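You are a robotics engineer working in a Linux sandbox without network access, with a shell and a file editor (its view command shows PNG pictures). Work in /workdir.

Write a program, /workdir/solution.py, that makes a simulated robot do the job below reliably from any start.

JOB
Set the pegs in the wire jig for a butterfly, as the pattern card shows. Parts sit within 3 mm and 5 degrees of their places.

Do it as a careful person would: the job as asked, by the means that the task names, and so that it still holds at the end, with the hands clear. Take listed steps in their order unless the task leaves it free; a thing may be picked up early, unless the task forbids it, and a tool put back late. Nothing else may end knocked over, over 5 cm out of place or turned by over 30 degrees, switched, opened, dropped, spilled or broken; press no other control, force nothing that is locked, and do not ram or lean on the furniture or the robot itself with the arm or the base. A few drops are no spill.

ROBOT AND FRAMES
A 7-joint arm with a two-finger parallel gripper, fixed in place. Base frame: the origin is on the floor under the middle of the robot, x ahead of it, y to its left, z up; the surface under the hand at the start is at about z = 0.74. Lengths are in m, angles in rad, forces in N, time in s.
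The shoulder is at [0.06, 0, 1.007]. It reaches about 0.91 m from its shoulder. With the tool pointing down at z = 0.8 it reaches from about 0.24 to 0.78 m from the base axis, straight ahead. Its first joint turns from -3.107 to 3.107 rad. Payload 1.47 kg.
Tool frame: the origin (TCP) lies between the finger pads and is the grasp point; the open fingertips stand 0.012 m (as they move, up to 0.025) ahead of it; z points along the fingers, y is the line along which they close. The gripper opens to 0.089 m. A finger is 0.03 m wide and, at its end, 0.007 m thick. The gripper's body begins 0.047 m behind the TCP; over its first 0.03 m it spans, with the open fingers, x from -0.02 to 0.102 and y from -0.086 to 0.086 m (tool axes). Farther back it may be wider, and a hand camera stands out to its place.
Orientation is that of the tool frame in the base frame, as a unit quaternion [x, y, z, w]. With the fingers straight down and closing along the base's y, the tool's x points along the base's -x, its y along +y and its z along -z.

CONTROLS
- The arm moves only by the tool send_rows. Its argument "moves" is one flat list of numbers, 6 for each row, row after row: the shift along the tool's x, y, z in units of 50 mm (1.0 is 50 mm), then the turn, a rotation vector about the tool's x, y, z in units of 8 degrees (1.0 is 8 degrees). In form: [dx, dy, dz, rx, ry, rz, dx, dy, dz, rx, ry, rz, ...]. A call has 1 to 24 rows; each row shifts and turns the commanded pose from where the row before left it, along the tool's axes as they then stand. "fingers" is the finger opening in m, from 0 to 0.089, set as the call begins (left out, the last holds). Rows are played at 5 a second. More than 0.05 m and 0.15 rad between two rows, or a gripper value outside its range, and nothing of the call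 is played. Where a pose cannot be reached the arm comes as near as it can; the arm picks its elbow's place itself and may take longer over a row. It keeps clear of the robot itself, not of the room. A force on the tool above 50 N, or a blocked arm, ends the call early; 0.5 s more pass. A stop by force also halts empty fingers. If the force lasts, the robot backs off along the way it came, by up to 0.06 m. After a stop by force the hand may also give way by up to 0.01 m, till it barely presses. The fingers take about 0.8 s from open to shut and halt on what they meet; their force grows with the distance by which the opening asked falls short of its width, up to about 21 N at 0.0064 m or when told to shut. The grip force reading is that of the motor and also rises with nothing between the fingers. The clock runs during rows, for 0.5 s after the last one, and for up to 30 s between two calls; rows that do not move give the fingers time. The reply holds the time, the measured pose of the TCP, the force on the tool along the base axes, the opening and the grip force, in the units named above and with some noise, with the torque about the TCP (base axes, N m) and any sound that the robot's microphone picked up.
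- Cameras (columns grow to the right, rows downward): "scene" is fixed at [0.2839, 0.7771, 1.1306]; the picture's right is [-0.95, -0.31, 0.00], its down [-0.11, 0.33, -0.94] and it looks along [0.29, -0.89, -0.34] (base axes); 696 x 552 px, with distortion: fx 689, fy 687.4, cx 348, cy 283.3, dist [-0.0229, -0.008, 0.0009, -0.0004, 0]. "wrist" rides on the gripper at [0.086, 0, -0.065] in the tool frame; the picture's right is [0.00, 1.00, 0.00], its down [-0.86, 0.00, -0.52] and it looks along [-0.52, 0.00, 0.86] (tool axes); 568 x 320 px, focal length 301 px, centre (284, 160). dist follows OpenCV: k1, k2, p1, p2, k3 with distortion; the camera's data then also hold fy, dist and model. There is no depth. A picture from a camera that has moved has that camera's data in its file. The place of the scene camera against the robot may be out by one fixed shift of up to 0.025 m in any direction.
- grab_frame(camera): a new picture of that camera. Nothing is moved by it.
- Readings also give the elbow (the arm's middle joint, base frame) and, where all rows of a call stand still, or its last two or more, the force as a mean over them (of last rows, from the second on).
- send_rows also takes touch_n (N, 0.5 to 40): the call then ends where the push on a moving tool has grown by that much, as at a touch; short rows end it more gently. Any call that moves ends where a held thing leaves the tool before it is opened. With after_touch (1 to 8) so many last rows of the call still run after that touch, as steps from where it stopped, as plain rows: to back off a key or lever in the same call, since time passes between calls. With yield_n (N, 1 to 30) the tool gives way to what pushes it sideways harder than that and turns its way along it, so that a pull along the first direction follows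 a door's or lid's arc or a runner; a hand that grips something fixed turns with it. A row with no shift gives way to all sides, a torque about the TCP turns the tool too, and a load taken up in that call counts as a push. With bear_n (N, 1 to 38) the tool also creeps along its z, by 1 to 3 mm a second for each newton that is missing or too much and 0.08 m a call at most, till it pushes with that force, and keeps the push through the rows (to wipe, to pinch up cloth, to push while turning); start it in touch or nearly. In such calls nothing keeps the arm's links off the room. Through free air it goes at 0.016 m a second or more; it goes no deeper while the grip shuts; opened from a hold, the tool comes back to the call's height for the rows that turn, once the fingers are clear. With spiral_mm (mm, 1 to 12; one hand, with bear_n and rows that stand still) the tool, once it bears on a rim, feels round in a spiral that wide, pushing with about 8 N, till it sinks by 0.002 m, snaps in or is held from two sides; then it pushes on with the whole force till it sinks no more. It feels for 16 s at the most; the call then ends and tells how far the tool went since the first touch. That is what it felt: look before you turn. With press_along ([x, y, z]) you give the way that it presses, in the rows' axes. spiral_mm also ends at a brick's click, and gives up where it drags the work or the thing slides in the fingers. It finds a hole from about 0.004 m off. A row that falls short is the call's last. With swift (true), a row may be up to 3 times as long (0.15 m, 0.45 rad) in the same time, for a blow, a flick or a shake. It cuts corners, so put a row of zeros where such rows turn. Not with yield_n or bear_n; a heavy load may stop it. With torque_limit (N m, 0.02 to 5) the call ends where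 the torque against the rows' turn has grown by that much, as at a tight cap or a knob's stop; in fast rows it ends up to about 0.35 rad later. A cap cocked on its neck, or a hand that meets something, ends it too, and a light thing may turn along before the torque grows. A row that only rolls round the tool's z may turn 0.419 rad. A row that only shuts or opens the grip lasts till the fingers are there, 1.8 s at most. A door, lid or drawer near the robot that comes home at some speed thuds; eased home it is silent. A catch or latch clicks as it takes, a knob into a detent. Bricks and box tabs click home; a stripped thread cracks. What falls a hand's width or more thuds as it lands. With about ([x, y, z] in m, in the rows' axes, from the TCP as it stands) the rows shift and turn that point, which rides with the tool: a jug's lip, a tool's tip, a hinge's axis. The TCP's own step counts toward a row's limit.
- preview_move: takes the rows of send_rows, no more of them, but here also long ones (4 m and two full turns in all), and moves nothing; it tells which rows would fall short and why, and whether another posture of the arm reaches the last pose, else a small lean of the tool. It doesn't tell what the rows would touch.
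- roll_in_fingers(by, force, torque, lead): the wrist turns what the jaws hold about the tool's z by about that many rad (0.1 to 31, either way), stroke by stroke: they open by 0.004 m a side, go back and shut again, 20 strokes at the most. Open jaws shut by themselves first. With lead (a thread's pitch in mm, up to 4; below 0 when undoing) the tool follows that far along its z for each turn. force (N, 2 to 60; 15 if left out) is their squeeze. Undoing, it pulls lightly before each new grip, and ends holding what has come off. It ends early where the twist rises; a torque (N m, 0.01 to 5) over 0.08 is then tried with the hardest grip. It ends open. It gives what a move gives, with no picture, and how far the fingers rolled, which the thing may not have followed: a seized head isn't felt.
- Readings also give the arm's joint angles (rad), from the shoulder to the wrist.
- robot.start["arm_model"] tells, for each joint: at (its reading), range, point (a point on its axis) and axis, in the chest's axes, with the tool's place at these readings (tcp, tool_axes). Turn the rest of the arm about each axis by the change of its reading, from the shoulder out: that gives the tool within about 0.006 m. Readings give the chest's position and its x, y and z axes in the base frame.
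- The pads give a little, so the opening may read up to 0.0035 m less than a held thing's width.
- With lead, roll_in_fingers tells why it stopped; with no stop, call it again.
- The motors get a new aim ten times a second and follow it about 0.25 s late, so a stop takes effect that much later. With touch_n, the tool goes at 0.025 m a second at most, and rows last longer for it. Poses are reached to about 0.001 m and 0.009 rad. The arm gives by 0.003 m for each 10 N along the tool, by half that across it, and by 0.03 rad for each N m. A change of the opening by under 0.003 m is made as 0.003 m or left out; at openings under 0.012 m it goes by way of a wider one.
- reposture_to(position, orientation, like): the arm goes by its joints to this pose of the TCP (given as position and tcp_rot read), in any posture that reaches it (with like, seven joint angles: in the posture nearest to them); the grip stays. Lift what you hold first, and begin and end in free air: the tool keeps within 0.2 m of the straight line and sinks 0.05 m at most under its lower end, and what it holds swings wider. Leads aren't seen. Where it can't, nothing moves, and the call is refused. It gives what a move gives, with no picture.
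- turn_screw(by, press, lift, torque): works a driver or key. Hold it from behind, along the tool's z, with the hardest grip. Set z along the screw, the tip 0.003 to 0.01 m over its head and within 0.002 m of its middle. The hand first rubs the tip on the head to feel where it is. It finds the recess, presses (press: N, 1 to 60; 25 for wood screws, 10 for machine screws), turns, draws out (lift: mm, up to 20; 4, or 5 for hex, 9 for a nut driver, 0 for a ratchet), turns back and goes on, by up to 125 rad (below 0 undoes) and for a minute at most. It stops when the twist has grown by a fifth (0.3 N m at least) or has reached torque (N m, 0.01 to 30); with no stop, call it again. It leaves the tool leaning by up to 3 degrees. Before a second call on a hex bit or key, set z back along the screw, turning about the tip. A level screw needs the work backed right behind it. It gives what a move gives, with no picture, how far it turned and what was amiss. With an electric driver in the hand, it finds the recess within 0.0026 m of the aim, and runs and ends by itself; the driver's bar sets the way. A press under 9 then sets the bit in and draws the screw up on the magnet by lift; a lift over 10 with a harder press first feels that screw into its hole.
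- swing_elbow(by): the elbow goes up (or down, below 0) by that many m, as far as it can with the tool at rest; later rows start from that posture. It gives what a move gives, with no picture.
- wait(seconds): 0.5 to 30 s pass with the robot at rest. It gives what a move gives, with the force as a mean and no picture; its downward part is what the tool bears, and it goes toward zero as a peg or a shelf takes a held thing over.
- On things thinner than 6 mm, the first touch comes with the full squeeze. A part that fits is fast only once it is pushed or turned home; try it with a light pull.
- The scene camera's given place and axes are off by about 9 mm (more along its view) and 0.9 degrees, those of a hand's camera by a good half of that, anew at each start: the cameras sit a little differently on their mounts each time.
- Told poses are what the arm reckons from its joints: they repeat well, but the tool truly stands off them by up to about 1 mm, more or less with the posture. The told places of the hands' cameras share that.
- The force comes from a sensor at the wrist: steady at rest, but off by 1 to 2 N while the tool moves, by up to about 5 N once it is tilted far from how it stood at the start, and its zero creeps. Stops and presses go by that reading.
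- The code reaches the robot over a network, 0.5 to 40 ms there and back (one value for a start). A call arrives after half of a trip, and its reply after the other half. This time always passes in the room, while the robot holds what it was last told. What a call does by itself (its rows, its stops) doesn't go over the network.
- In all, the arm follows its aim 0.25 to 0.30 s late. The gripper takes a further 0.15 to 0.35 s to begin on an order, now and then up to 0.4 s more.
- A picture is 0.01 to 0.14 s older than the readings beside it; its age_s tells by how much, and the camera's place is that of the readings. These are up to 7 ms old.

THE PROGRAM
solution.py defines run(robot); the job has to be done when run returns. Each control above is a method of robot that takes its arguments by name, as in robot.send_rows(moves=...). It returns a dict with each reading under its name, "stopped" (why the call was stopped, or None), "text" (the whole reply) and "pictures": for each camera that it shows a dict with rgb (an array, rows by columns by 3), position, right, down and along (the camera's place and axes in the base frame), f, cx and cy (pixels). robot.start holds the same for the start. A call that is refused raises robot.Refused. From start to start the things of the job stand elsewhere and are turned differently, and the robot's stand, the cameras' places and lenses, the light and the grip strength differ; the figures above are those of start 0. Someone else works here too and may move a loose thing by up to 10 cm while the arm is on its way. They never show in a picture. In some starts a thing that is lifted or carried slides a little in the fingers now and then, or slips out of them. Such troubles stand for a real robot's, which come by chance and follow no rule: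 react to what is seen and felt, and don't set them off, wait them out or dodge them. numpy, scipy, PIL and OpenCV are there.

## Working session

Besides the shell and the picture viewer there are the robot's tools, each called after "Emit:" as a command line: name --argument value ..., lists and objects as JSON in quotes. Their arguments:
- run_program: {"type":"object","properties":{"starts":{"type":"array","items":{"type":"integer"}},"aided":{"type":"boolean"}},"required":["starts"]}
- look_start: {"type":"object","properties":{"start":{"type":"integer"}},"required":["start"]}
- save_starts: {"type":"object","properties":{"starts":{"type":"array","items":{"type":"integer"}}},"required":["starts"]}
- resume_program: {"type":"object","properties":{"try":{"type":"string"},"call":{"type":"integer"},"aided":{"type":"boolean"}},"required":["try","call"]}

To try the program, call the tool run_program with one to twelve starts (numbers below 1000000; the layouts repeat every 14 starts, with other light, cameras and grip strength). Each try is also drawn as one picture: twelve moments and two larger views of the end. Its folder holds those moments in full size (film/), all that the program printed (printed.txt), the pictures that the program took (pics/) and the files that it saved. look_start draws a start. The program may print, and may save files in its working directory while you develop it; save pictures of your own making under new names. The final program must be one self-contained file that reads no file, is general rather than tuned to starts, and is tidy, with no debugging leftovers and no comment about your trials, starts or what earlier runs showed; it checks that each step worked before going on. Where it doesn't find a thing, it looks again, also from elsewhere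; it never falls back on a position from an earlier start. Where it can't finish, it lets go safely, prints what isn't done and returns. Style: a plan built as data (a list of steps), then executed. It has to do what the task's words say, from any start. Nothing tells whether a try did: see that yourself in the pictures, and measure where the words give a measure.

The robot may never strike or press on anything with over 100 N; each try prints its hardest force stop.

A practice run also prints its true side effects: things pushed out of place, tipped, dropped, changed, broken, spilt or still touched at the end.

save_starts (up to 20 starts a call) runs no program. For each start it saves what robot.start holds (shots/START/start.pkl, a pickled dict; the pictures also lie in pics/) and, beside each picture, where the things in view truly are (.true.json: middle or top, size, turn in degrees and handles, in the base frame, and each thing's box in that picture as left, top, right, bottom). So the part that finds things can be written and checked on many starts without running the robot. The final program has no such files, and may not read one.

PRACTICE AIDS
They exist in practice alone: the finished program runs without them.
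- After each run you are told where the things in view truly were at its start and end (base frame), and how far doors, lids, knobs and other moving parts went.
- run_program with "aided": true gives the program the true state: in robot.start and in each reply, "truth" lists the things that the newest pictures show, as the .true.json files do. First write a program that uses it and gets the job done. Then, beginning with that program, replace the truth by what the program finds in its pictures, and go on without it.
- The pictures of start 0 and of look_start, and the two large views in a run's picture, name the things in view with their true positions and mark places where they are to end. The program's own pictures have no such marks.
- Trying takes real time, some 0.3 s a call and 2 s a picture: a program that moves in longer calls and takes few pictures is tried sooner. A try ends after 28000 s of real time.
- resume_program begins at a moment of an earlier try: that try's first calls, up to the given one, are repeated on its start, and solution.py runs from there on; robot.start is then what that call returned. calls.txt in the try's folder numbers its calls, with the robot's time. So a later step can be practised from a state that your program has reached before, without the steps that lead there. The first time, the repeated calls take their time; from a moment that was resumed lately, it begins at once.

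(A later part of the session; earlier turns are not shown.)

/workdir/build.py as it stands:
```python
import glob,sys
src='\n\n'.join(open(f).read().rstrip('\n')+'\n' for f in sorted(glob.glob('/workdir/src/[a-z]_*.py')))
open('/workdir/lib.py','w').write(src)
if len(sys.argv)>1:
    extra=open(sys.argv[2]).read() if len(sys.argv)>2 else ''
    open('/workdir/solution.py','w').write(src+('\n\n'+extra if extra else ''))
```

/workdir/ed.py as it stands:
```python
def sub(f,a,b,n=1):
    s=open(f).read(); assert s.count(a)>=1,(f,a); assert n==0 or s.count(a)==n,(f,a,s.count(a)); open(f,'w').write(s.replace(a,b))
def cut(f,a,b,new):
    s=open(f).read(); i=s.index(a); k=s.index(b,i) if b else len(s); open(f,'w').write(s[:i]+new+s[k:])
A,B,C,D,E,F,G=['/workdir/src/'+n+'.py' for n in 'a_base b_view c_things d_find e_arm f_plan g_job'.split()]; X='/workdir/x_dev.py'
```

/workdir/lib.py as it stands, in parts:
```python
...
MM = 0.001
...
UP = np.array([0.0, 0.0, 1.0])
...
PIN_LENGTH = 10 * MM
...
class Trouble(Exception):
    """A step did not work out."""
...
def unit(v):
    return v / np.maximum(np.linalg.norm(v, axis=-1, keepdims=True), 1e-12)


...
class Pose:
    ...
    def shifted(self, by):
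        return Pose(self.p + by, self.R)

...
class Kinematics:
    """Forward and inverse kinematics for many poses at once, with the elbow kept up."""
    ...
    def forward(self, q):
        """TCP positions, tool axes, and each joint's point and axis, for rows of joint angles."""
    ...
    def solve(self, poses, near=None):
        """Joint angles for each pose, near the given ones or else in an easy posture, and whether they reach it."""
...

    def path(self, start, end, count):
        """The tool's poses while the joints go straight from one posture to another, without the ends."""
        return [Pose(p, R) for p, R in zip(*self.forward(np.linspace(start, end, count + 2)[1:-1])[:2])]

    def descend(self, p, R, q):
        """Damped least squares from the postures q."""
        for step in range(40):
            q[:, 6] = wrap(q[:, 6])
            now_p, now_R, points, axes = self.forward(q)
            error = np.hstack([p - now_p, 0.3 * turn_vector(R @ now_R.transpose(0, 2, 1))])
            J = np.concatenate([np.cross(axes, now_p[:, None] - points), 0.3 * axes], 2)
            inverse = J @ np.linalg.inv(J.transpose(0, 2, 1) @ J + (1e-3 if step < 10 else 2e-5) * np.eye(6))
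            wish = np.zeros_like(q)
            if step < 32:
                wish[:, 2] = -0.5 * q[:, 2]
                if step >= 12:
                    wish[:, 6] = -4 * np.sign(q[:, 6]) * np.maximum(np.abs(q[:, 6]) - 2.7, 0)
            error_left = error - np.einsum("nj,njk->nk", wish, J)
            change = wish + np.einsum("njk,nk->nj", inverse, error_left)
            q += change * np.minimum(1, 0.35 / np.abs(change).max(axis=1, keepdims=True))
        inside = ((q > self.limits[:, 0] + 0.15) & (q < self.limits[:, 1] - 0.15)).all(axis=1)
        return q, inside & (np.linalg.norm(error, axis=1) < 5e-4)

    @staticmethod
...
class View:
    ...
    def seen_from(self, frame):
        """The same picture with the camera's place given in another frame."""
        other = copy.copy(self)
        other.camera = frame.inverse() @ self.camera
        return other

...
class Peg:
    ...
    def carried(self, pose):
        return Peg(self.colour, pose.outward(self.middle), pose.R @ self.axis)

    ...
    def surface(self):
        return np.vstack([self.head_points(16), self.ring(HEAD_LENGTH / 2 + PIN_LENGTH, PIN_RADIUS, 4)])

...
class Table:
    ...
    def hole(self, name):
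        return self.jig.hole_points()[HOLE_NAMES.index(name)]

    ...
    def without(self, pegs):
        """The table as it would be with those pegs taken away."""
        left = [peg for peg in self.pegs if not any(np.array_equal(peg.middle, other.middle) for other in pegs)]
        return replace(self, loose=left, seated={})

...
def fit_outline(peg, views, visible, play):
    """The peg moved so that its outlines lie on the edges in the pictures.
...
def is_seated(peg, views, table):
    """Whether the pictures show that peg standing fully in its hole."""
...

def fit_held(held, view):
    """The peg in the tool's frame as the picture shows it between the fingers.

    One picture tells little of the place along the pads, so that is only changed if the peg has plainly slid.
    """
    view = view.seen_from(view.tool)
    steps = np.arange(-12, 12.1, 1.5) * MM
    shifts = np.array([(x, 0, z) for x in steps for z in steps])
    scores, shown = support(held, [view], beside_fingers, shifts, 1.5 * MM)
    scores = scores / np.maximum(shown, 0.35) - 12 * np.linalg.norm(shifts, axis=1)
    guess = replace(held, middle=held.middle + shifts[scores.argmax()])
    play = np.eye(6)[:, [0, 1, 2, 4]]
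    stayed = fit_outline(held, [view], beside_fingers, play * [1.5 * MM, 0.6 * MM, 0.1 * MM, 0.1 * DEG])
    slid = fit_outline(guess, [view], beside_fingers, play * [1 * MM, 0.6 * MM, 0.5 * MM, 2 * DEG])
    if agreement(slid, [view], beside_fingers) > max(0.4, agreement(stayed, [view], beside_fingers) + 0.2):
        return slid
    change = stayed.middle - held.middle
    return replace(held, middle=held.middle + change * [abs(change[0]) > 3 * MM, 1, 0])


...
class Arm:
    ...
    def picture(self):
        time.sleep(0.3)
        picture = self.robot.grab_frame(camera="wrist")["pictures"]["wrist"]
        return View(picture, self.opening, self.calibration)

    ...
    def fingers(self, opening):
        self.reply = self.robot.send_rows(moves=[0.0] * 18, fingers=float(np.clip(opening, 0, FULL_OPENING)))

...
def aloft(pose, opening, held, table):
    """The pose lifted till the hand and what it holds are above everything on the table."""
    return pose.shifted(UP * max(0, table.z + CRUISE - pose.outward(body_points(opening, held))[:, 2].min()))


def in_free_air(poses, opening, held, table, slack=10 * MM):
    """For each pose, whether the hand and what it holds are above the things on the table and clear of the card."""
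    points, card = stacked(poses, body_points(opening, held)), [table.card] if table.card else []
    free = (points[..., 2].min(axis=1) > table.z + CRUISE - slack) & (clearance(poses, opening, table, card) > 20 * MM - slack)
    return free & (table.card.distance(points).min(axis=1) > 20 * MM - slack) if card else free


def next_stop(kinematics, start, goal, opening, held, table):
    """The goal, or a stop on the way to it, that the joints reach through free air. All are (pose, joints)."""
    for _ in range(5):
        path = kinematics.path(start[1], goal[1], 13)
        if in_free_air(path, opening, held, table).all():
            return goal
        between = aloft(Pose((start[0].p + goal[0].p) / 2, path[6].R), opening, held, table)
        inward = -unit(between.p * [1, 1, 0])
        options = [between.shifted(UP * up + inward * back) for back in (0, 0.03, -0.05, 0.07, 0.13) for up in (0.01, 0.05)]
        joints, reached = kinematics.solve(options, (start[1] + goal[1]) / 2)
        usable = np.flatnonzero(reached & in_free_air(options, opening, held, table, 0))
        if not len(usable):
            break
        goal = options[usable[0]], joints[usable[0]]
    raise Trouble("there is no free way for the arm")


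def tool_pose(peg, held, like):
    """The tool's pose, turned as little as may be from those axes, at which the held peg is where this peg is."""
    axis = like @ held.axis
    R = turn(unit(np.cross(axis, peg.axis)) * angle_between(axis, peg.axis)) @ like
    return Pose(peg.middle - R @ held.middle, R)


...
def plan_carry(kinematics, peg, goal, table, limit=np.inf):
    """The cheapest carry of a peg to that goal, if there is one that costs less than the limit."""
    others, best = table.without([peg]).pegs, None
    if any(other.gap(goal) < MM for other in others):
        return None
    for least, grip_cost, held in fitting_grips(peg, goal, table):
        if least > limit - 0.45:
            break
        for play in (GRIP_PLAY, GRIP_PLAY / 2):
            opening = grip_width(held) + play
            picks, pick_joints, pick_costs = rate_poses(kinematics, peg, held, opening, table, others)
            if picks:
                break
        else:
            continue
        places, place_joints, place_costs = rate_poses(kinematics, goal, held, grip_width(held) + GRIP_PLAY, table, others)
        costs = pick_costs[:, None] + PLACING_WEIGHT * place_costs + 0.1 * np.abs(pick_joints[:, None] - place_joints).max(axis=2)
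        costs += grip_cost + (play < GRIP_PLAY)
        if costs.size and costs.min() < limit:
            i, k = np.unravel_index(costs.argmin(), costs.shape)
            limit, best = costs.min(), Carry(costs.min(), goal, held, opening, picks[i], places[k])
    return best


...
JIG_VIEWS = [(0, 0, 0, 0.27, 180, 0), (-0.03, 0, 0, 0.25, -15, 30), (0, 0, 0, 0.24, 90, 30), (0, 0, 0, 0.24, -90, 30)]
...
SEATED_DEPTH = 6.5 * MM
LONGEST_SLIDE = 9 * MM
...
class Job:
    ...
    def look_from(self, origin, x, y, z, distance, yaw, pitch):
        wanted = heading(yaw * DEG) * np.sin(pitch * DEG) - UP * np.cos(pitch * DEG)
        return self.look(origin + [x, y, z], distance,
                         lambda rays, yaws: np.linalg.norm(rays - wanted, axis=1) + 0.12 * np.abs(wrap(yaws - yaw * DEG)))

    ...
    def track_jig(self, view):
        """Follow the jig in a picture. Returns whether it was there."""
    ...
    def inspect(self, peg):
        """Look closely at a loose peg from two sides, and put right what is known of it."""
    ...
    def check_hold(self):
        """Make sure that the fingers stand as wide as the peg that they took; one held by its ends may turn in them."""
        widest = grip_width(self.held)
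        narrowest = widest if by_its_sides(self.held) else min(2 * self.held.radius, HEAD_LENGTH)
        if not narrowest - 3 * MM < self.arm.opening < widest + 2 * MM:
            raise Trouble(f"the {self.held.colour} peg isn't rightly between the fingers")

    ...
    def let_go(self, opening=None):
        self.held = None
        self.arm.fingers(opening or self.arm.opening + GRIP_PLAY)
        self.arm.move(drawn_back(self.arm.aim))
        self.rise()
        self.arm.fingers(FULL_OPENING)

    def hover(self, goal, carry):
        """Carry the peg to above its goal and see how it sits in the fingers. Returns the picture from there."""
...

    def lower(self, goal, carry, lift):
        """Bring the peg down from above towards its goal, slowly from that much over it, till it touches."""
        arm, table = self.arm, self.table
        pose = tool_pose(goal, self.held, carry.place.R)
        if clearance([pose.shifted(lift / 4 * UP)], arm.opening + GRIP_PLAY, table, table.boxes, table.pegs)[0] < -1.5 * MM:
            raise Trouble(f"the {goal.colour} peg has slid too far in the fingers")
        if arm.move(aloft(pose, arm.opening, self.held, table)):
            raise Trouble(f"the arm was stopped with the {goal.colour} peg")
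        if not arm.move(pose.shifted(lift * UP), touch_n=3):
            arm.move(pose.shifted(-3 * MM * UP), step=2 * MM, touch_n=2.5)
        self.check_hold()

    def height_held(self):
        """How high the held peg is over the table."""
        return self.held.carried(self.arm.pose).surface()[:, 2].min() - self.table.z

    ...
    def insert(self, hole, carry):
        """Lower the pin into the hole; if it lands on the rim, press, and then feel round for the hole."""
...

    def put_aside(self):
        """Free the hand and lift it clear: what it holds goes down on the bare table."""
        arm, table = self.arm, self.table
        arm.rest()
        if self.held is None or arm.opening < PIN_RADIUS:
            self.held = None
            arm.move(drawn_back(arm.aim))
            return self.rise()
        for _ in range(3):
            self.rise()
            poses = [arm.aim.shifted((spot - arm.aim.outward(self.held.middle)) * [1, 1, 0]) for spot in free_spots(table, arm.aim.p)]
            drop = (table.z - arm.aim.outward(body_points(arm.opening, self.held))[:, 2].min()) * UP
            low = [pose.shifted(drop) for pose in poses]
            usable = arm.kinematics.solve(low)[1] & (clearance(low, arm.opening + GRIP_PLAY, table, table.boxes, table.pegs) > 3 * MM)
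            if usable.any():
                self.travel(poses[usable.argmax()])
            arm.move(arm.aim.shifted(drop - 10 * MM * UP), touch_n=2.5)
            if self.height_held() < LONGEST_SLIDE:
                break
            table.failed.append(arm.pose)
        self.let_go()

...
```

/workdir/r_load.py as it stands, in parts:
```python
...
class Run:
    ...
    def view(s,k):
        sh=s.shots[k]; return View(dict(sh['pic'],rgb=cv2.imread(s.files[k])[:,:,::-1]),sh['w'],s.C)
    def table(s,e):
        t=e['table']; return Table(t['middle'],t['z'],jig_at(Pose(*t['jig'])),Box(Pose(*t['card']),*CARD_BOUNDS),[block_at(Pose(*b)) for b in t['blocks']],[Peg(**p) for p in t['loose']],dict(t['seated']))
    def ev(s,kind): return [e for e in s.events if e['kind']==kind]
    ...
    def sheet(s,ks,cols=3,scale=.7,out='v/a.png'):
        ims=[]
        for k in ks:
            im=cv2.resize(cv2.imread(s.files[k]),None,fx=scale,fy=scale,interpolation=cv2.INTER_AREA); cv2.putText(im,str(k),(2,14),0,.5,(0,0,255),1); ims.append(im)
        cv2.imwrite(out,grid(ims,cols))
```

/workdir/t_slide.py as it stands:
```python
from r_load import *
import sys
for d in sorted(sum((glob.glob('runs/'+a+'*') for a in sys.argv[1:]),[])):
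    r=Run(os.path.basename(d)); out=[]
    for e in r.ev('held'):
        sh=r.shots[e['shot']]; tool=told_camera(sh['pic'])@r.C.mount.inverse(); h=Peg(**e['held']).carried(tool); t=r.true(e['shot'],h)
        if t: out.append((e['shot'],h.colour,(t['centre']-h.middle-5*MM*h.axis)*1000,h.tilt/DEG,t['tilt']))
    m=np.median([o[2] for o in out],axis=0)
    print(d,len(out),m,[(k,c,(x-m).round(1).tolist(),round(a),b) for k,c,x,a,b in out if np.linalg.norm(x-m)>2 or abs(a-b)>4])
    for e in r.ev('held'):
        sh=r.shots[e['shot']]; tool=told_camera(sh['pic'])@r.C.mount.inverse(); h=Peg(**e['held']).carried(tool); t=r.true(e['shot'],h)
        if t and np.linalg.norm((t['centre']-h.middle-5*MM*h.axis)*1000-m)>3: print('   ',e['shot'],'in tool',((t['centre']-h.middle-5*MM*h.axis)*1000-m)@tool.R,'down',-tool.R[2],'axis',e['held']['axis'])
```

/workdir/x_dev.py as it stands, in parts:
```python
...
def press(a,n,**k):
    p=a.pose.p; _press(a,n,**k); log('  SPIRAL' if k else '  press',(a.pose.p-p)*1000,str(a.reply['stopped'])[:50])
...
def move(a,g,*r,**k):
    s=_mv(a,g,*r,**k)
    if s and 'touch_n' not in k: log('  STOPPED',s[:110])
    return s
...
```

View /workdir/v/a.png

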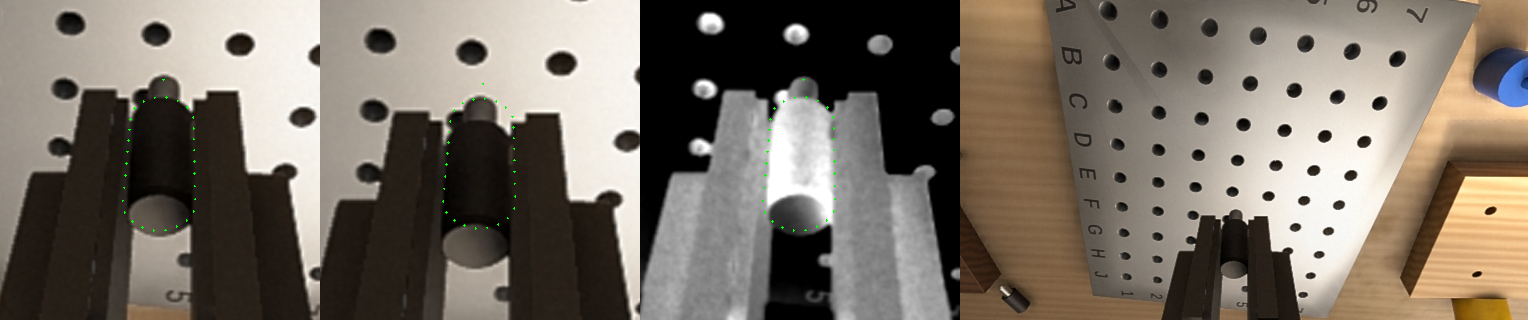

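```bash
cd /workdir; python3 t_slide.py 021 2>&1 | cut -c1-260; grep -h -E "SPIRAL" runs/021*/log.txt | cut -c1-130; python3 - <<'E'
from r_load import *
r=Run('021_start15')
for k in (34,35,36,37,44,45):
    print(k,[(t['centre'],t['tilt']) for t in r.shots[k]['truth'] if t['name'].startswith('red') and t['centre'][1]<-.1])
r.sheet([34,35,45,46],4,.7)
E
grep -n -i -E "left the tool|thud" runs/021*/calls.txt | head; head -c 1500 runs/021_start15/calls.txt | tail -c 500
```

```text
runs/021_start15 16 [0.7  0.82 0.76] [(88, 'blue', [-1.7, -1.3, -1.1], 0, 0), (103, 'yellow', [0.1, -0.8, 1.2], 0, 5), (108, 'red', [-1.6, 1.1, -1.0], 90, 90)]
runs/021_start24 16 [-0.49 -0.07  0.78] [(60, 'black', [-0.4, -2.8, 0.9], 0, 0), (65, 'black', [-1.3, -1.6, -0.3], 0, 1), (85, 'red', [-1.7, 1.4, -0.7], 0, 0), (90, 'red', [-2.1, 0.9, -0.4], 0, 0)]
runs/021_start25 56 [-0.69 -0.38  0.98] [(235, 'yellow', [1.4, -1.1, 1.2], 0, 5)]
runs/021_start27 15 [-0.64 -1.07 -0.09] [(105, 'yellow', [2.1, 0.7, -1.2], 0, 0), (121, 'blue', [-0.8, 1.8, -0.4], 90, 90)]
 263  287 #45   SPIRAL [-1.4 -0.8 -8.9] stopped in row 2: it sank and bears again, or is h
 412  472 #70   SPIRAL [-1.2 -0.6 -8.3] stopped in row 2: it sank and bears again, or is h
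1215 1358 #230   SPIRAL [-0.3 -0.8 -5.3] stopped in row 2: it sank and bears again, or is h
1242 1397 #235   SPIRAL [-1.4  0.1 -7.7] stopped in row 2: it sank and bears again, or is h
2225 2770 #442   SPIRAL [-0.7  0.3 -6.6] stopped in row 2: it sank and bears again, or is h
 139  136 #27   SPIRAL [-0.8  3.3 -9.9] stopped in row 2: it sank and bears again, or is h
 173  176 #32   SPIRAL [-0.9  0.1 -8.5] stopped in row 2: it sank and bears again, or is h
 264  299 #47   SPIRAL [-0.2 -1.9 -9.9] stopped in row 2: it sank and bears again, or is h
 558  621 #105   SPIRAL [-1.3  0.4 -8.8] stopped in row 2: it sank and bears again, or is h
 609  667 #110   SPIRAL [-1.7 -0.3 -9.2] stopped in row 2: it sank and bears again, or is h
 705  793 #125   SPIRAL [-0.8  0.1 -7.9] stopped in row 2: it sank and bears again, or is h
 756  842 #131   SPIRAL [-1.  -0.3 -8.3] stopped in row 2: it sank and bears again, or is h
34 [([0.713, -0.289, 0.755], 0), ([0.568, -0.219, 0.755], 0)]
35 [([0.713, -0.289, 0.755], 0), ([0.568, -0.219, 0.755], 0)]
36 [([0.713, -0.289, 0.755], 0), ([0.524, -0.282, 0.748], 90)]
37 [([0.713, -0.289, 0.755], 0), ([0.524, -0.282, 0.748], 90)]
44 [([0.713, -0.289, 0.755], 0), ([0.524, -0.282, 0.748], 90)]
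45 [([0.713, -0.289, 0.755], 0), ([0.524, -0.282, 0.748], 90)]
s reposture_to
48 78.8 s grab_frame
49 81.2 s reposture_to
50 81.5 s grab_frame
51 106.0 s reposture_to
52 106.3 s grab_frame
53 108.2 s reposture_to
54 109.6 s reposture_to
55 109.9 s grab_frame
56 114.1 s reposture_to
57 114.4 s grab_frame
58 116.3 s send_rows
59 117.7 s send_rows
60 119.3 s send_rows
61 120.8 s send_rows
62 122.0 s send_rows
63 123.4 s reposture_to
64 123.7 s grab_frame
65 124.5 s send_rows
66 127.2 s send_rows
67 128.8 s send_rows
68 130.6 s send_rows
69 131.3 s send_rows
70
```

View /workdir/v/a.png

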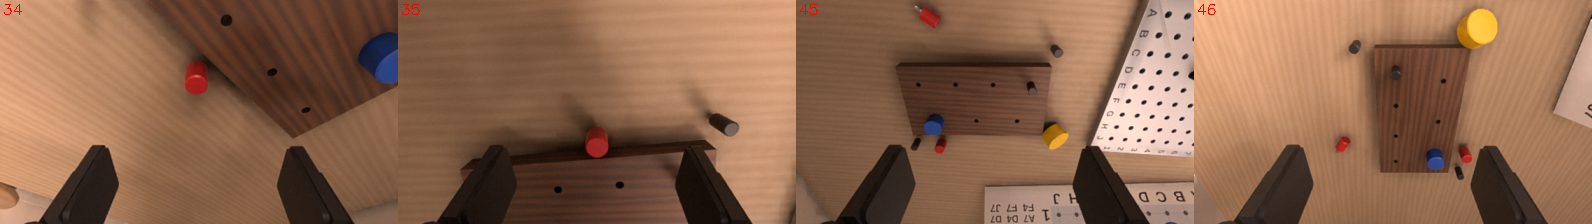

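```bash
cd /workdir; awk '$2>183 && $2<202' runs/021_start15/calls.txt; cat > /tmp/t.py <<'E'
import sys; sys.path.insert(0,'/workdir')
from r_load import *
r=Run('021_start25'); e=[e for e in r.ev('trouble') if 'free way' in e['text']][0]; tb=r.table(e); K=Kinematics(r.d['start']); k=e['shot']; q=r.shots[k]['q']; print(k,q,r.shots[k]['who'])
p,R=K.forward(q[None])[:2]; start=Pose(p[0],R[0]); print(start)
class FakeArm: pass
j=Job.__new__(Job); j.table=tb; j.held=None; a=j.arm=FakeArm(); a.calibration=r.C; a.opening=.089; a.kinematics=K; a.aim=start; a.joints=q
v=r.view(k); n=[0]
def travel(pose):
    n[0]+=1
    if n[0]==1: return
    goal=pose,K.solve([pose])[0][0]; print('goal',goal[0].p,goal[0].R[:,2],goal[1])
    s=(start,q)
    for _ in range(10):
        stop=next_stop(K,s,goal,.089,None,tb); print(stop[0].p,stop[1]); s=stop
        if stop is goal: raise SystemExit
j.travel=travel; a.picture=lambda: v
_ifa=lib.in_free_air
def ifa(poses,*a):
    r=_ifa(poses,*a)
    if len(poses)==13: print(r.astype(int),np.array([p.p[2] for p in poses]))
    if len(poses)==10: print('opt',r.astype(int),poses[0].p,poses[0].R[:,2])
    return r
lib.in_free_air=ifa
j.inspect([p for p in tb.loose if p.tilt<.1][0])
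E
python3 /tmp/t.py 2>&1 | tail -22
```

```text
104 189.4 s reposture_to
105 189.8 s grab_frame
106 191.7 s send_rows
107 192.6 s send_rows
108 194.1 s send_rows
109 195.8 s send_rows
110 197.4 s send_rows
111 198.1 s send_rows
112 198.9 s send_rows
113 200.6 s send_rows
114 201.6 s wait
opt [1 1 1 1 1 1 1 1 1 1] [ 0.35 -0.01  0.86] [ 0.42  0.04 -0.91]
[0 0 0 0 0 0 0 0 1 1 1 1 1] [0.8  0.79 0.78 0.78 0.79 0.8  0.81 0.82 0.84 0.85 0.87 0.88 0.89]
opt [1 1 1 1 1 1 1 1 1 1] [ 0.37 -0.01  0.87] [ 0.49 -0.   -0.87]
[0 0 0 0 0 0 0 1 1 1 1 1 1] [0.8  0.79 0.79 0.79 0.79 0.8  0.82 0.83 0.85 0.86 0.87 0.89 0.9 ]
opt [1 1 1 1 1 1 1 1 1 1] [ 0.38 -0.    0.87] [ 0.53 -0.01 -0.85]
[0 0 0 0 0 0 0 1 1 1 1 1 1] [0.8  0.79 0.79 0.79 0.8  0.81 0.82 0.83 0.85 0.86 0.88 0.89 0.9 ]
opt [1 1 1 1 1 1 1 1 1 1] [ 0.38 -0.    0.88] [ 0.55 -0.02 -0.84]
Traceback (most recent call last):
  File "/tmp/t.py", line 24, in <module>
    j.inspect([p for p in tb.loose if p.tilt<.1][0])
    ~~~~~~~~~^^^^^^^^^^^^^^^^^^^^^^^^^^^^^^^^^^^^^^^
  File "/workdir/lib.py", line 1421, in inspect
    views.append(self.look(peg.middle, 0.15, cost))
                 ~~~~~~~~~^^^^^^^^^^^^^^^^^^^^^^^^
  File "/workdir/lib.py", line 1318, in look
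    self.travel(poses[usable.argmax()])
    ~~~~~~~~~~~^^^^^^^^^^^^^^^^^^^^^^^^
  File "/tmp/t.py", line 14, in travel
    stop=next_stop(K,s,goal,.089,None,tb); print(stop[0].p,stop[1]); s=stop
  File "/workdir/lib.py", line 1060, in next_stop
    raise Trouble("there is no free way for the arm")
lib.Trouble: there is no free way for the arm
```

```bash
cd /workdir; python3 /tmp/t.py 2>&1 | head -12
```

```text
453 [ 1.08  0.55  0.02  2.87  1.71 -1.    0.32] ['run', 'do', 'inspect', 'inspect', 'look']
Pose(p=array([0.34, 0.  , 0.82]), R=array([[ 0.35, -0.71,  0.62],
       [-0.35, -0.71, -0.61],
       [ 0.87, -0.  , -0.5 ]]))
goal [ 0.38 -0.04  0.83] [-0.12  0.12 -0.98] [-0.19 -0.16 -0.    2.61  0.13  0.84  0.5 ]
[0 0 0 0 0 0 0 0 0 0 0 0 1] [0.79 0.76 0.75 0.74 0.73 0.73 0.74 0.75 0.76 0.78 0.79 0.8  0.82]
opt [1 1 1 1 1 1 1 1 1 1] [ 0.36 -0.02  0.84] [ 0.25  0.05 -0.97]
[0 0 0 0 0 0 0 0 1 1 1 1 1] [0.8  0.78 0.78 0.77 0.78 0.79 0.8  0.81 0.82 0.84 0.85 0.86 0.87]
opt [1 1 1 1 1 1 1 1 1 1] [ 0.35 -0.01  0.86] [ 0.42  0.04 -0.91]
[0 0 0 0 0 0 0 0 1 1 1 1 1] [0.8  0.79 0.78 0.78 0.79 0.8  0.81 0.82 0.84 0.85 0.87 0.88 0.89]
opt [1 1 1 1 1 1 1 1 1 1] [ 0.37 -0.01  0.87] [ 0.49 -0.   -0.87]
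[0 0 0 0 0 0 0 1 1 1 1 1 1] [0.8  0.79 0.79 0.79 0.79 0.8  0.82 0.83 0.85 0.86 0.87 0.89 0.9 ]
```

```bash
cd /workdir; cat t_way.py; python3 - <<'E'
from ed import *
cut(F,"        between = aloft(Pose((start[0].p","    raise Trouble(\"there is no free way",'''        halfway, inward = (start[1] + goal[1]) / 2, -unit(path[6].p * [1, 1, 0])
        options = [aloft(Pose(p, path[6].R), opening, held, table).shifted(UP * up + inward * back)
                   for p in (path[6].p, (start[0].p + goal[0].p) / 2) for back in (0, 0.03, -0.05, 0.07, 0.13) for up in (0.02, 0.06)]
        joints, reached = kinematics.solve(options, halfway)
        usable = np.flatnonzero(reached & in_free_air(options, opening, held, table, 0))
        if not len(usable):
            break
        nearest = usable[np.linalg.norm(joints[usable] - halfway, axis=1).argmin()]
        goal = options[nearest], joints[nearest]
''')
E
python3 build.py; python3 /tmp/t.py 2>&1 | tail -22
```

```text
from r_load import *
r=Run('012_start5'); K=Kinematics(r.d['start']); tb=r.table(r.ev('survey')[0]); rng=np.random.default_rng(0)
def rnd():
    while True:
        g=aloft(Pose(np.array([rng.uniform(.35,.72),rng.uniform(-.42,.42),.7]),turn(UP*rng.uniform(-3.14,3.14))@turn([0,-rng.choice([0,0,15,30,45,60])*DEG,0])@turn(UP*rng.choice([0,np.pi]))@TOOL_DOWN),.089,None,tb)
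        q,ok=K.solve([g])
        if ok[0] and in_free_air([g],.089,None,tb,5*MM)[0]: return g,q[0]
res=Counter()
for i in range(150):
    s,g=rnd(),rnd(); n=0; a=s
    try:
        while s is not g and n<10: s=next_stop(K,s,g,.089,None,tb); n+=1
        res[n]+=1
    except Trouble: res['fail']+=1; print(a[0].p,a[1],g[0].p,g[1],n)
print(res)
       [ 0.87, -0.  , -0.5 ]]))
goal [ 0.38 -0.04  0.83] [-0.12  0.12 -0.98] [-0.19 -0.16 -0.    2.61  0.13  0.84  0.5 ]
[0 0 0 0 0 0 0 0 0 0 0 0 1] [0.79 0.76 0.75 0.74 0.73 0.73 0.74 0.75 0.76 0.78 0.79 0.8  0.82]
[0 0 0 0 0 0 0 0 0 0 0 1 1] [0.8  0.78 0.77 0.77 0.77 0.77 0.78 0.78 0.79 0.81 0.82 0.83 0.84]
[0 0 0 0 0 0 0 0 0 0 1 1 1] [0.8  0.79 0.78 0.78 0.78 0.78 0.79 0.8  0.81 0.82 0.83 0.84 0.85]
[0 0 0 0 0 0 0 0 1 1 1 1 1] [0.8  0.79 0.79 0.79 0.79 0.8  0.81 0.83 0.84 0.85 0.87 0.88 0.89]
[1 0 0 0 0 0 0 0 0 0 1 1 1] [0.81 0.81 0.8  0.8  0.8  0.8  0.8  0.81 0.81 0.82 0.82 0.83 0.85]
Traceback (most recent call last):
  File "/tmp/t.py", line 24, in <module>
    j.inspect([p for p in tb.loose if p.tilt<.1][0])
    ~~~~~~~~~^^^^^^^^^^^^^^^^^^^^^^^^^^^^^^^^^^^^^^^
  File "/workdir/lib.py", line 1422, in inspect
    views.append(self.look(peg.middle, 0.15, cost))
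                 ~~~~~~~~~^^^^^^^^^^^^^^^^^^^^^^^^
  File "/workdir/lib.py", line 1319, in look
    self.travel(poses[usable.argmax()])
    ~~~~~~~~~~~^^^^^^^^^^^^^^^^^^^^^^^^
  File "/tmp/t.py", line 14, in travel
    stop=next_stop(K,s,goal,.089,None,tb); print(stop[0].p,stop[1]); s=stop
  File "/workdir/lib.py", line 1061, in next_stop
    raise Trouble("there is no free way for the arm")
lib.Trouble: there is no free way for the arm
```

```bash
cd /workdir; python3 - <<'E'
from ed import *
cut(F,"def next_stop(","def tool_pose(",'''def next_stop(kinematics, start, goal, opening, held, table):
    """The goal, or a stop on the way to it, that the joints reach through free air. All are (pose, joints).

    A stop is the posture halfway, with the shoulder raised and the elbow bent or stretched as far as is needed.
    """
    changes = np.array([(0, -shoulder, 0, elbow, 0, 0, 0) for shoulder in np.arange(0, 0.7, 0.05) for elbow in (0, 0.15, -0.15, 0.3, 0.5)])
    changes = changes[np.argsort(np.linalg.norm(changes, axis=1))]
    for _ in range(5):
        if in_free_air(kinematics.path(start[1], goal[1], 13), opening, held, table).all():
            return goal
        postures = (start[1] + goal[1]) / 2 + changes
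        poses = kinematics.poses(postures)
        usable = in_free_air(poses, opening, held, table, -15 * MM) & kinematics.within_limits(postures)
        if not usable.any():
            break
        goal = poses[usable.argmax()], postures[usable.argmax()]
    raise Trouble("there is no free way for the arm")


''')
cut(A,"    def path(self","    def descend(",'''    def poses(self, q):
        return [Pose(p, R) for p, R in zip(*self.forward(q)[:2])]

    def path(self, start, end, count):
        """The tool's poses while the joints go straight from one posture to another, without the ends."""
        return self.poses(np.linspace(start, end, count + 2)[1:-1])

''')
sub(A,'''        inside = ((q > self.limits[:, 0] + 0.15) & (q < self.limits[:, 1] - 0.15)).all(axis=1)
        return q, inside & (np.linalg.norm(error, axis=1) < 5e-4)
''','''        return q, self.within_limits(q) & (np.linalg.norm(error, axis=1) < 5e-4)

    def within_limits(self, q):
        return ((q > self.limits[:, 0] + 0.15) & (q < self.limits[:, 1] - 0.15)).all(axis=1)
''')
E
python3 build.py; python3 /tmp/t.py 2>&1 | tail -12; sed -i 's/range(150)/range(500)/' t_way.py; python3 t_way.py; python3 -c "
from r_load import *
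print(Kinematics(Run('012_start5').d['start']).limits)"
```

```text
goal [ 0.38 -0.04  0.83] [-0.12  0.12 -0.98] [-0.19 -0.16 -0.    2.61  0.13  0.84  0.5 ]
[0 0 0 0 0 0 0 0 0 0 0 0 1] [0.79 0.76 0.75 0.74 0.73 0.73 0.74 0.75 0.76 0.78 0.79 0.8  0.82]
[0 0 0 0 0 0 0 0 0 0 0 1 1] [0.8  0.79 0.78 0.78 0.78 0.78 0.78 0.79 0.8  0.81 0.82 0.84 0.86]
[1 0 0 0 0 0 0 0 0 0 0 1 1] [0.81 0.81 0.8  0.8  0.8  0.8  0.8  0.8  0.81 0.82 0.82 0.83 0.84]
[1 1 0 0 0 0 0 0 0 1 1 1 1] [0.82 0.81 0.81 0.81 0.81 0.81 0.81 0.82 0.82 0.83 0.83 0.84 0.85]
[1 1 1 1 1 1 1 1 1 1 1 1 1] [0.82 0.82 0.82 0.82 0.82 0.82 0.83 0.83 0.83 0.83 0.84 0.84 0.85]
[0.4  0.1  0.85] [ 1.    0.25  0.02  2.72  1.61 -0.88  0.33]
[1 1 0 0 0 0 0 0 0 1 1 1 1] [0.84 0.83 0.82 0.82 0.82 0.82 0.82 0.82 0.82 0.82 0.82 0.83 0.83]
[1 1 1 1 1 1 1 1 1 1 1 1 1] [0.85 0.84 0.84 0.84 0.84 0.84 0.84 0.84 0.84 0.85 0.85 0.85 0.86]
[0.49 0.12 0.86] [ 0.4  -0.05  0.01  2.67  0.87 -0.02  0.42]
[1 1 1 1 1 1 1 1 1 1 1 1 1] [0.86 0.85 0.85 0.85 0.85 0.84 0.84 0.84 0.84 0.84 0.83 0.83 0.83]
[ 0.38 -0.04  0.83] [-0.19 -0.16 -0.    2.61  0.13  0.84  0.5 ]
Counter({2: 245, 1: 221, 3: 34})
[[-3.05  3.05]
 [-2.02  2.06]
 [-3.05  3.05]
 [-0.05  3.16]
 [-3.05  3.05]
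 [-1.66  3.11]
 [-3.05  3.05]]
```

```bash
cd /workdir; python3 - <<'E'
from ed import *
sub(F,"    for _ in range(5):\n        if in_free_air(kinematics.path","    for _ in range(8):\n        if in_free_air(kinematics.path")
sub(F,'''table.without([peg])
    for goal in [standing]''','''table.without([peg])
    if not plan_carry(kinematics, standing, seat, rest):
        return best
    for goal in [standing]''')
cut(D,"def fit_held(",None,'''def fit_held(held, view):
    """The peg in the tool's frame, put right along the line of closing by a picture of it between the fingers."""
    seen = fit_outline(held, [view.seen_from(view.tool)], beside_fingers, np.eye(6, 2) * [1.5 * MM, 0.6 * MM])
    return replace(held, middle=np.array([held.middle[0], seen.middle[1], held.middle[2]]))
''')
cut(G,"    def lower(","    def put_aside(",'''    def lower(self, goal, carry, depth):
        """Bring the peg down till it touches, slowly from where it may first meet a top that far over its goal."""
        arm, table = self.arm, self.table
        pose = tool_pose(goal, self.held, carry.place.R)
        if arm.move(aloft(pose, arm.opening, self.held, table)):
            raise Trouble(f"the arm was stopped with the {goal.colour} peg")
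        if not arm.move(pose.shifted((depth + LONGEST_SLIDE) * UP), touch_n=3):
            arm.move(pose.shifted(-3 * MM * UP), step=2 * MM, touch_n=2.5)
        self.check_hold()
        if arm.pose.p[2] > pose.p[2] + depth + LONGEST_SLIDE:
            raise Trouble(f"something is in the way of the {goal.colour} peg")

    def held_height(self):
        """The height of the held peg's lowest point."""
        return self.held.carried(self.arm.pose).surface()[:, 2].min()

    def set_down(self, peg, carry):
        """Put the held peg on the bare table."""
        self.hover(carry.goal, carry)
        self.lower(carry.goal, carry, 0)
        placed = self.held.carried(self.arm.pose)
        peg.middle, peg.axis = placed.middle, placed.axis
        self.table.loose.append(peg)
        self.let_go()

    def pin_depth(self):
        self.check_hold()
        return self.table.jig.pose.p[2] - self.held_height()

    def aim_at(self, hole, carry):
        """Hover over a hole, and make sure of the jig's place."""
        table = self.table
        if not self.track_jig(self.hover(table.seat(hole, self.held.colour), carry)):
            above = self.arm.aim
            if not any(self.track_jig(self.look_from(table.jig.pose.p, *spec)) for spec in JIG_VIEWS[:2]):
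                raise Trouble("the jig has moved")
            self.travel(above)

    def insert(self, hole, carry):
        """Lower the pin into the hole; if it lands on the rim, press, and then feel round for the hole.

        A peg can slide along the pads. An early touch tells how far down it has gone, and further tries aim aside.
        """
        arm, table, colour = self.arm, self.table, self.held.colour
        for aside in (0, 3 * MM, -3 * MM):
            self.aim_at(hole, carry)
            seat = table.seat(hole, colour)
            self.lower(replace(seat, middle=seat.middle + aside * unit(np.cross(carry.place.R[:, 1], UP))), carry, PIN_LENGTH)
            if self.pin_depth() < -1.5 * MM:
                self.held = replace(self.held, middle=self.held.middle - self.pin_depth() * self.held.axis)
            if self.pin_depth() < SEATED_DEPTH and not aside:
                arm.press(12)
            if self.pin_depth() < SEATED_DEPTH:
                arm.press(2, spiral_mm=5 if aside else 4)
            if self.pin_depth() >= SEATED_DEPTH:
                break
        else:
            raise Trouble(f"the {colour} peg didn't go into {hole}")
        self.let_go()
        view = arm.picture()
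        self.track_jig(view)
        if not is_seated(table.seat(hole, colour), [view], table):
            raise Trouble(f"the {colour} peg isn't seen to stand in {hole}")
        table.seated[hole] = colour

''')
sub(G,"            if self.height_held() < LONGEST_SLIDE:","            if self.held_height() < table.z + LONGEST_SLIDE:")
E
python3 build.py x x_dev.py; python3 -c "import solution"
```

```text
(no output)
```

Emit:
run_program --starts '[28,31,32,34,37,39]' --aided true

```text
start 28: the program ran to its end; ended at 684 s after 406 calls; force stops 0; side effects: none; picture: runs/022_start28/film.png
truly, at the start (base frame, m): wire jig middle [0.575, 0.012, 0.748], turned -172.0 degrees; yellow jig peg middle [0.654, 0.235, 0.755], turned -58.0 degrees; yellow jig peg middle [0.613, -0.392, 0.755], turned 173.0 degrees; blue jig peg middle [0.625, -0.158, 0.755], turned -51.0 degrees; blue jig peg middle [0.545, 0.357, 0.755], turned -50.0 degrees; red jig peg middle [0.649, 0.35, 0.755], turned 117.0 degrees; red jig peg middle [0.663, -0.276, 0.755], turned 52.0 degrees; red jig peg middle [0.616, 0.18, 0.763], turned -90.0 degrees; red jig peg middle [0.518, -0.274, 0.748], turned 87.0 degrees; black jig peg middle [0.513, 0.313, 0.755], turned 140.0 degrees; black jig peg middle [0.518, -0.241, 0.755], turned -126.0 degrees; black jig peg middle [0.518, 0.223, 0.745], turned 93.0 degrees; black jig peg middle [0.518, -0.354, 0.745], turned 89.0 degrees; black jig peg middle [0.661, 0.174, 0.755], turned 23.0 degrees; black jig peg middle [0.518, -0.311, 0.755], turned -21.0 degrees; pale peg block middle [0.588, 0.24, 0.749], turned -90.0 degrees
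truly, at the end (base frame, m): wire jig middle [0.574, 0.012, 0.748], turned -172.0 degrees; yellow jig peg middle [0.512, -0.019, 0.761], turned -73.0 degrees; yellow jig peg middle [0.643, -0.001, 0.761], turned -158.0 degrees; blue jig peg middle [0.525, 0.049, 0.761], turned -26.0 degrees; blue jig peg middle [0.611, 0.062, 0.761], turned -112.0 degrees; red jig peg middle [0.578, -0.01, 0.761], turned 123.0 degrees; red jig peg middle [0.565, 0.077, 0.761], turned 76.0 degrees; red jig peg middle [0.658, 0.047, 0.761], turned -113.0 degrees; red jig peg middle [0.484, 0.021, 0.761], turned -109.0 degrees; black jig peg middle [0.596, 0.016, 0.761], turned 83.0 degrees; black jig peg middle [0.606, -0.05, 0.761], turned -96.0 degrees; black jig peg middle [0.497, -0.066, 0.761], turned -56.0 degrees; black jig peg middle [0.671, -0.041, 0.761], turned -135.0 degrees; black jig peg middle [0.562, -0.057, 0.761], turned 3.0 degrees; black jig peg middle [0.552, 0.009, 0.761], turned -15.0 degrees; pale peg block middle [0.588, 0.24, 0.749], turned -90.0 degrees
All pegs stand in the jig as the card shows.

start 31: the program ran to its end; ended at 797 s after 526 calls; force stops 0; side effects: none; picture: runs/022_start31/film.png
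truly, at the start (base frame, m): wire jig middle [0.608, 0.03, 0.748], turned -90.0 degrees; yellow jig peg middle [0.522, 0.27, 0.755], turned 99.0 degrees; yellow jig peg middle [0.673, -0.17, 0.755], turned -122.0 degrees; blue jig peg middle [0.512, -0.249, 0.755], turned -169.0 degrees; blue jig peg middle [0.641, 0.175, 0.755], turned -167.0 degrees; red jig peg middle [0.558, 0.365, 0.763], turned -90.0 degrees; red jig peg middle [0.671, -0.245, 0.748], turned 76.0 degrees; red jig peg middle [0.521, 0.214, 0.755], turned 88.0 degrees; red jig peg middle [0.628, -0.243, 0.763], turned -95.0 degrees; black jig peg middle [0.664, 0.302, 0.755], turned 41.0 degrees; black jig peg middle [0.512, -0.16, 0.755], turned -67.0 degrees; black jig peg middle [0.678, 0.227, 0.745], turned -88.0 degrees; black jig peg middle [0.665, -0.297, 0.745], turned -89.0 degrees; black jig peg middle [0.513, 0.331, 0.755], turned 79.0 degrees; black jig peg middle [0.534, -0.12, 0.755], turned -81.0 degrees; pale peg block middle [0.588, 0.29, 0.749], turned -90.0 degrees
truly, at the end (base frame, m): wire jig middle [0.608, 0.03, 0.748], turned -90.0 degrees; yellow jig peg middle [0.63, -0.036, 0.761], turned 58.0 degrees; yellow jig peg middle [0.63, 0.097, 0.761], turned -109.0 degrees; blue jig peg middle [0.564, -0.014, 0.761], turned -120.0 degrees; blue jig peg middle [0.564, 0.074, 0.761], turned -151.0 degrees; red jig peg middle [0.542, 0.03, 0.761], turned -93.0 degrees; red jig peg middle [0.586, -0.058, 0.761], turned 87.0 degrees; red jig peg middle [0.63, 0.03, 0.761], turned 48.0 degrees; red jig peg middle [0.586, 0.118, 0.761], turned -48.0 degrees; black jig peg middle [0.608, 0.052, 0.761], turned 21.0 degrees; black jig peg middle [0.608, 0.008, 0.761],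 turned -51.0 degrees; black jig peg middle [0.674, 0.118, 0.761], turned -26.0 degrees; black jig peg middle [0.674, -0.058, 0.761], turned -20.0 degrees; black jig peg middle [0.674, 0.053, 0.761], turned 29.0 degrees; black jig peg middle [0.674, 0.009, 0.761], turned -90.0 degrees; pattern card middle [0.852, 0.105, 0.873], turned -96.0 degrees
All pegs stand in the jig as the card shows.

start 32: the program ran to its end; ended at 657 s after 424 calls; force stops 0; side effects: none; picture: runs/022_start32/film.png
truly, at the start (base frame, m): wire jig middle [0.608, 0.03, 0.748], turned -90.0 degrees; yellow jig peg middle [0.616, 0.29, 0.763], turned -90.0 degrees; yellow jig peg middle [0.663, -0.128, 0.755], turned 103.0 degrees; blue jig peg middle [0.664, -0.231, 0.755], turned -178.0 degrees; blue jig peg middle [0.581, 0.411, 0.755], turned -78.0 degrees; red jig peg middle [0.656, 0.199, 0.755], turned -6.0 degrees; red jig peg middle [0.518, -0.317, 0.755], turned 119.0 degrees; red jig peg middle [0.658, 0.336, 0.748], turned -84.0 degrees; red jig peg middle [0.66, -0.349, 0.755], turned -70.0 degrees; black jig peg middle [0.539, 0.404, 0.755], turned 72.0 degrees; black jig peg middle [0.516, -0.134, 0.745], turned -101.0 degrees; black jig peg middle [0.569, 0.171, 0.755], turned -87.0 degrees; black jig peg middle [0.516, -0.204, 0.755], turned 51.0 degrees; black jig peg middle [0.523, 0.226, 0.755], turned 165.0 degrees; black jig peg middle [0.512, -0.261, 0.755], turned -178.0 degrees; pale peg block middle [0.588, 0.29, 0.749], turned -90.0 degrees
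truly, at the end (base frame, m): wire jig middle [0.608, 0.03, 0.748], turned -90.0 degrees; yellow jig peg middle [0.63, 0.096, 0.761], turned -125.0 degrees; yellow jig peg middle [0.63, -0.036, 0.761], turned 125.0 degrees; blue jig peg middle [0.564, 0.074, 0.761], turned -162.0 degrees; blue jig peg middle [0.564, -0.014, 0.761], turned -94.0 degrees; red jig peg middle [0.586, 0.118, 0.761], turned -34.0 degrees; red jig peg middle [0.63, 0.03, 0.761], turned -63.0 degrees; red jig peg middle [0.586, -0.058, 0.761], turned -147.0 degrees; red jig peg middle [0.542, 0.03, 0.761], turned 2.0 degrees; black jig peg middle [0.674, 0.008, 0.761], turned -1.0 degrees; black jig peg middle [0.674, -0.058, 0.761], turned 94.0 degrees; black jig peg middle [0.608, 0.052, 0.761], turned -103.0 degrees; black jig peg middle [0.608, 0.008, 0.761], turned 88.0 degrees; black jig peg middle [0.674, 0.118, 0.761], turned 175.0 degrees; black jig peg middle [0.674, 0.052, 0.761], turned -122.0 degrees; pattern card middle [0.834, 0.056, 0.873], turned -90.0 degrees
All pegs stand in the jig as the card shows.

start 34: the program ran to its end; ended at 2044 s after 1060 calls; force stops 0; side effects: none; picture: runs/022_start34/film.png
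truly, at the start (base frame, m): wire jig middle [0.658, -0.02, 0.748], turned -90.0 degrees; yellow jig peg middle [0.666, 0.24, 0.763], turned -90.0 degrees; yellow jig peg middle [0.567, -0.389, 0.755], turned -169.0 degrees; blue jig peg middle [0.566, -0.283, 0.755], turned -36.0 degrees; blue jig peg middle [0.712, 0.2, 0.755], turned -73.0 degrees; red jig peg middle [0.638, 0.125, 0.748], turned 173.0 degrees; red jig peg middle [0.693, -0.158, 0.755], turned 30.0 degrees; red jig peg middle [0.713, 0.29, 0.755], turned 44.0 degrees; red jig peg middle [0.567, -0.228, 0.748], turned 92.0 degrees; black jig peg middle [0.565, 0.227, 0.755], turned 166.0 degrees; black jig peg middle [0.708, -0.229, 0.745], turned -87.0 degrees; black jig peg middle [0.69, 0.355, 0.745], turned -2.0 degrees; black jig peg middle [0.568, -0.324, 0.755], turned 75.0 degrees; black jig peg middle [0.714, 0.337, 0.755], turned 167.0 degrees; black jig peg middle [0.578, -0.162, 0.755], turned -84.0 degrees; dark peg block middle [0.638, -0.28, 0.749], turned -90.0 degrees
truly, at the end (base frame, m): wire jig middle [0.657, -0.02, 0.748], turned -90.0 degrees; yellow jig peg middle [0.68, -0.086, 0.761], turned -148.0 degrees; yellow jig peg middle [0.679, 0.046, 0.761], turned -150.0 degrees; blue jig peg middle [0.614, 0.024, 0.761], turned 20.0 degrees; blue jig peg middle [0.614, -0.063, 0.761], turned -91.0 degrees; red jig peg middle [0.591, -0.019, 0.761], turned 111.0 degrees; red jig peg middle [0.68, -0.02, 0.761], turned 50.0 degrees; red jig peg middle [0.636, 0.068, 0.761], turned 15.0 degrees; red jig peg middle [0.635, -0.108, 0.761], turned 153.0 degrees; black jig peg middle [0.723, 0.002, 0.761], turned 159.0 degrees; black jig peg middle [0.724, 0.068, 0.761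], turned -50.0 degrees; black jig peg middle [0.723, -0.108, 0.761], turned 159.0 degrees; black jig peg middle [0.723, -0.042, 0.761], turned 124.0 degrees; black jig peg middle [0.658, -0.042, 0.761], turned 59.0 degrees; black jig peg middle [0.658, 0.002, 0.761], turned -66.0 degrees; pattern card middle [0.906, -0.003, 0.873], turned -82.0 degrees
Starting over: a yellow peg isn't where it was.
Starting over: the yellow peg has moved.
Starting over: a yellow peg isn't where it was.
All pegs stand in the jig as the card shows.

start 37: the program ran to its end; ended at 695 s after 430 calls; force stops 0; side effects: none; picture: runs/022_start37/film.png
truly, at the start (base frame, m): wire jig middle [0.658, -0.02, 0.748], turned -90.0 degrees; yellow jig peg middle [0.652, 0.118, 0.754], turned -20.0 degrees; yellow jig peg middle [0.705, -0.23, 0.755], turned -138.0 degrees; blue jig peg middle [0.714, -0.305, 0.752], turned -65.0 degrees; blue jig peg middle [0.709, 0.353, 0.755], turned -146.0 degrees; red jig peg middle [0.608, 0.315, 0.763], turned -90.0 degrees; red jig peg middle [0.562, -0.226, 0.755], turned 99.0 degrees; red jig peg middle [0.714, 0.133, 0.755], turned -157.0 degrees; red jig peg middle [0.612, -0.392, 0.755], turned -123.0 degrees; black jig peg middle [0.565, 0.337, 0.755], turned -41.0 degrees; black jig peg middle [0.71, -0.374, 0.755], turned -24.0 degrees; black jig peg middle [0.562, 0.143, 0.755], turned -116.0 degrees; black jig peg middle [0.696, -0.162, 0.755], turned 146.0 degrees; black jig peg middle [0.563, 0.26, 0.755], turned -7.0 degrees; black jig peg middle [0.66, -0.159, 0.755], turned -74.0 degrees; dark peg block middle [0.638, -0.28, 0.749], turned -90.0 degrees
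truly, at the end (base frame, m): wire jig middle [0.658, -0.02, 0.748], turned -90.0 degrees; yellow jig peg middle [0.68, 0.046, 0.761], turned -33.0 degrees; yellow jig peg middle [0.68, -0.086, 0.761], turned -160.0 degrees; blue jig peg middle [0.614, -0.064, 0.761], turned -28.0 degrees; blue jig peg middle [0.614, 0.025, 0.761], turned -144.0 degrees; red jig peg middle [0.592, -0.02, 0.761], turned -90.0 degrees; red jig peg middle [0.636, 0.069, 0.761], turned 81.0 degrees; red jig peg middle [0.68, -0.019, 0.761], turned -151.0 degrees; red jig peg middle [0.636, -0.108, 0.761], turned -112.0 degrees; black jig peg middle [0.724, 0.068, 0.761], turned -18.0 degrees; black jig peg middle [0.724, -0.041, 0.761], turned -6.0 degrees; black jig peg middle [0.724, 0.002, 0.761], turned -151.0 degrees; black jig peg middle [0.658, 0.002, 0.761], turned 174.0 degrees; black jig peg middle [0.724, -0.107, 0.761], turned -67.0 degrees; black jig peg middle [0.658, -0.041, 0.761], turned -54.0 degrees; pattern card middle [0.897, 0.036, 0.873], turned -95.0 degrees
Starting over: there is no free way for the arm.
All pegs stand in the jig as the card shows.

start 39: the program ran to its end; ended at 1118 s after 669 calls; force stops 0; side effects: none; picture: runs/022_start39/film.png
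truly, at the start (base frame, m): wire jig middle [0.597, 0.157, 0.748], turned -8.0 degrees; yellow jig peg middle [0.704, 0.349, 0.755], turned 40.0 degrees; yellow jig peg middle [0.587, -0.242, 0.755], turned -104.0 degrees; blue jig peg middle [0.713, -0.124, 0.755], turned 162.0 degrees; blue jig peg middle [0.528, 0.297, 0.755], turned 4.0 degrees; red jig peg middle [0.628, 0.511, 0.748], turned 179.0 degrees; red jig peg middle [0.564, -0.134, 0.755], turned -178.0 degrees; red jig peg middle [0.662, 0.51, 0.755], turned 72.0 degrees; red jig peg middle [0.666, -0.13, 0.763], turned -90.0 degrees; black jig peg middle [0.562, 0.471, 0.755], turned -87.0 degrees; black jig peg middle [0.582, -0.012, 0.755], turned -66.0 degrees; black jig peg middle [0.567, 0.41, 0.755], turned 12.0 degrees; black jig peg middle [0.715, -0.026, 0.745], turned 107.0 degrees; black jig peg middle [0.564, 0.377, 0.755], turned -100.0 degrees; black jig peg middle [0.568, -0.058, 0.745], turned -89.0 degrees; dark peg block middle [0.638, -0.13, 0.749], turned -90.0 degrees
truly, at the end (base frame, m): wire jig middle [0.597, 0.157, 0.748], turned -8.0 degrees; yellow jig peg middle [0.666, 0.17, 0.761], turned 32.0 degrees; yellow jig peg middle [0.534, 0.188, 0.761], turned -94.0 degrees; blue jig peg middle [0.547, 0.12, 0.761], turned -164.0 degrees; blue jig peg middle [0.634, 0.107, 0.761], turned -116.0 degrees; red jig peg middle [0.681, 0.123, 0.761], turned -145.0 degrees; red jig peg middle [0.506, 0.148, 0.761], turned -166.0 degrees; red jig peg middle [0.6, 0.179, 0.761], turned 66.0 degrees; red jig peg middle [0.588, 0.092, 0.761], turned -54.0 degrees; black jig peg middle [0.584, 0.225, 0.761], turned -142.0 degrees; black jig peg middle [0.619, 0.154, 0.761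], turned -42.0 degrees; black jig peg middle [0.628, 0.22, 0.761], turned -15.0 degrees; black jig peg middle [0.694, 0.21, 0.761], turned -155.0 degrees; black jig peg middle [0.575, 0.161, 0.761], turned -125.0 degrees; black jig peg middle [0.519, 0.235, 0.761], turned 137.0 degrees; pale peg block middle [0.638, 0.39, 0.749], turned -90.0 degrees
Starting over: there is no free way for the arm.
Starting over: the arm was stopped on its way (the held thing left the tool; the commanded pose is now the measured one).
All pegs stand in the jig as the card shows.
```

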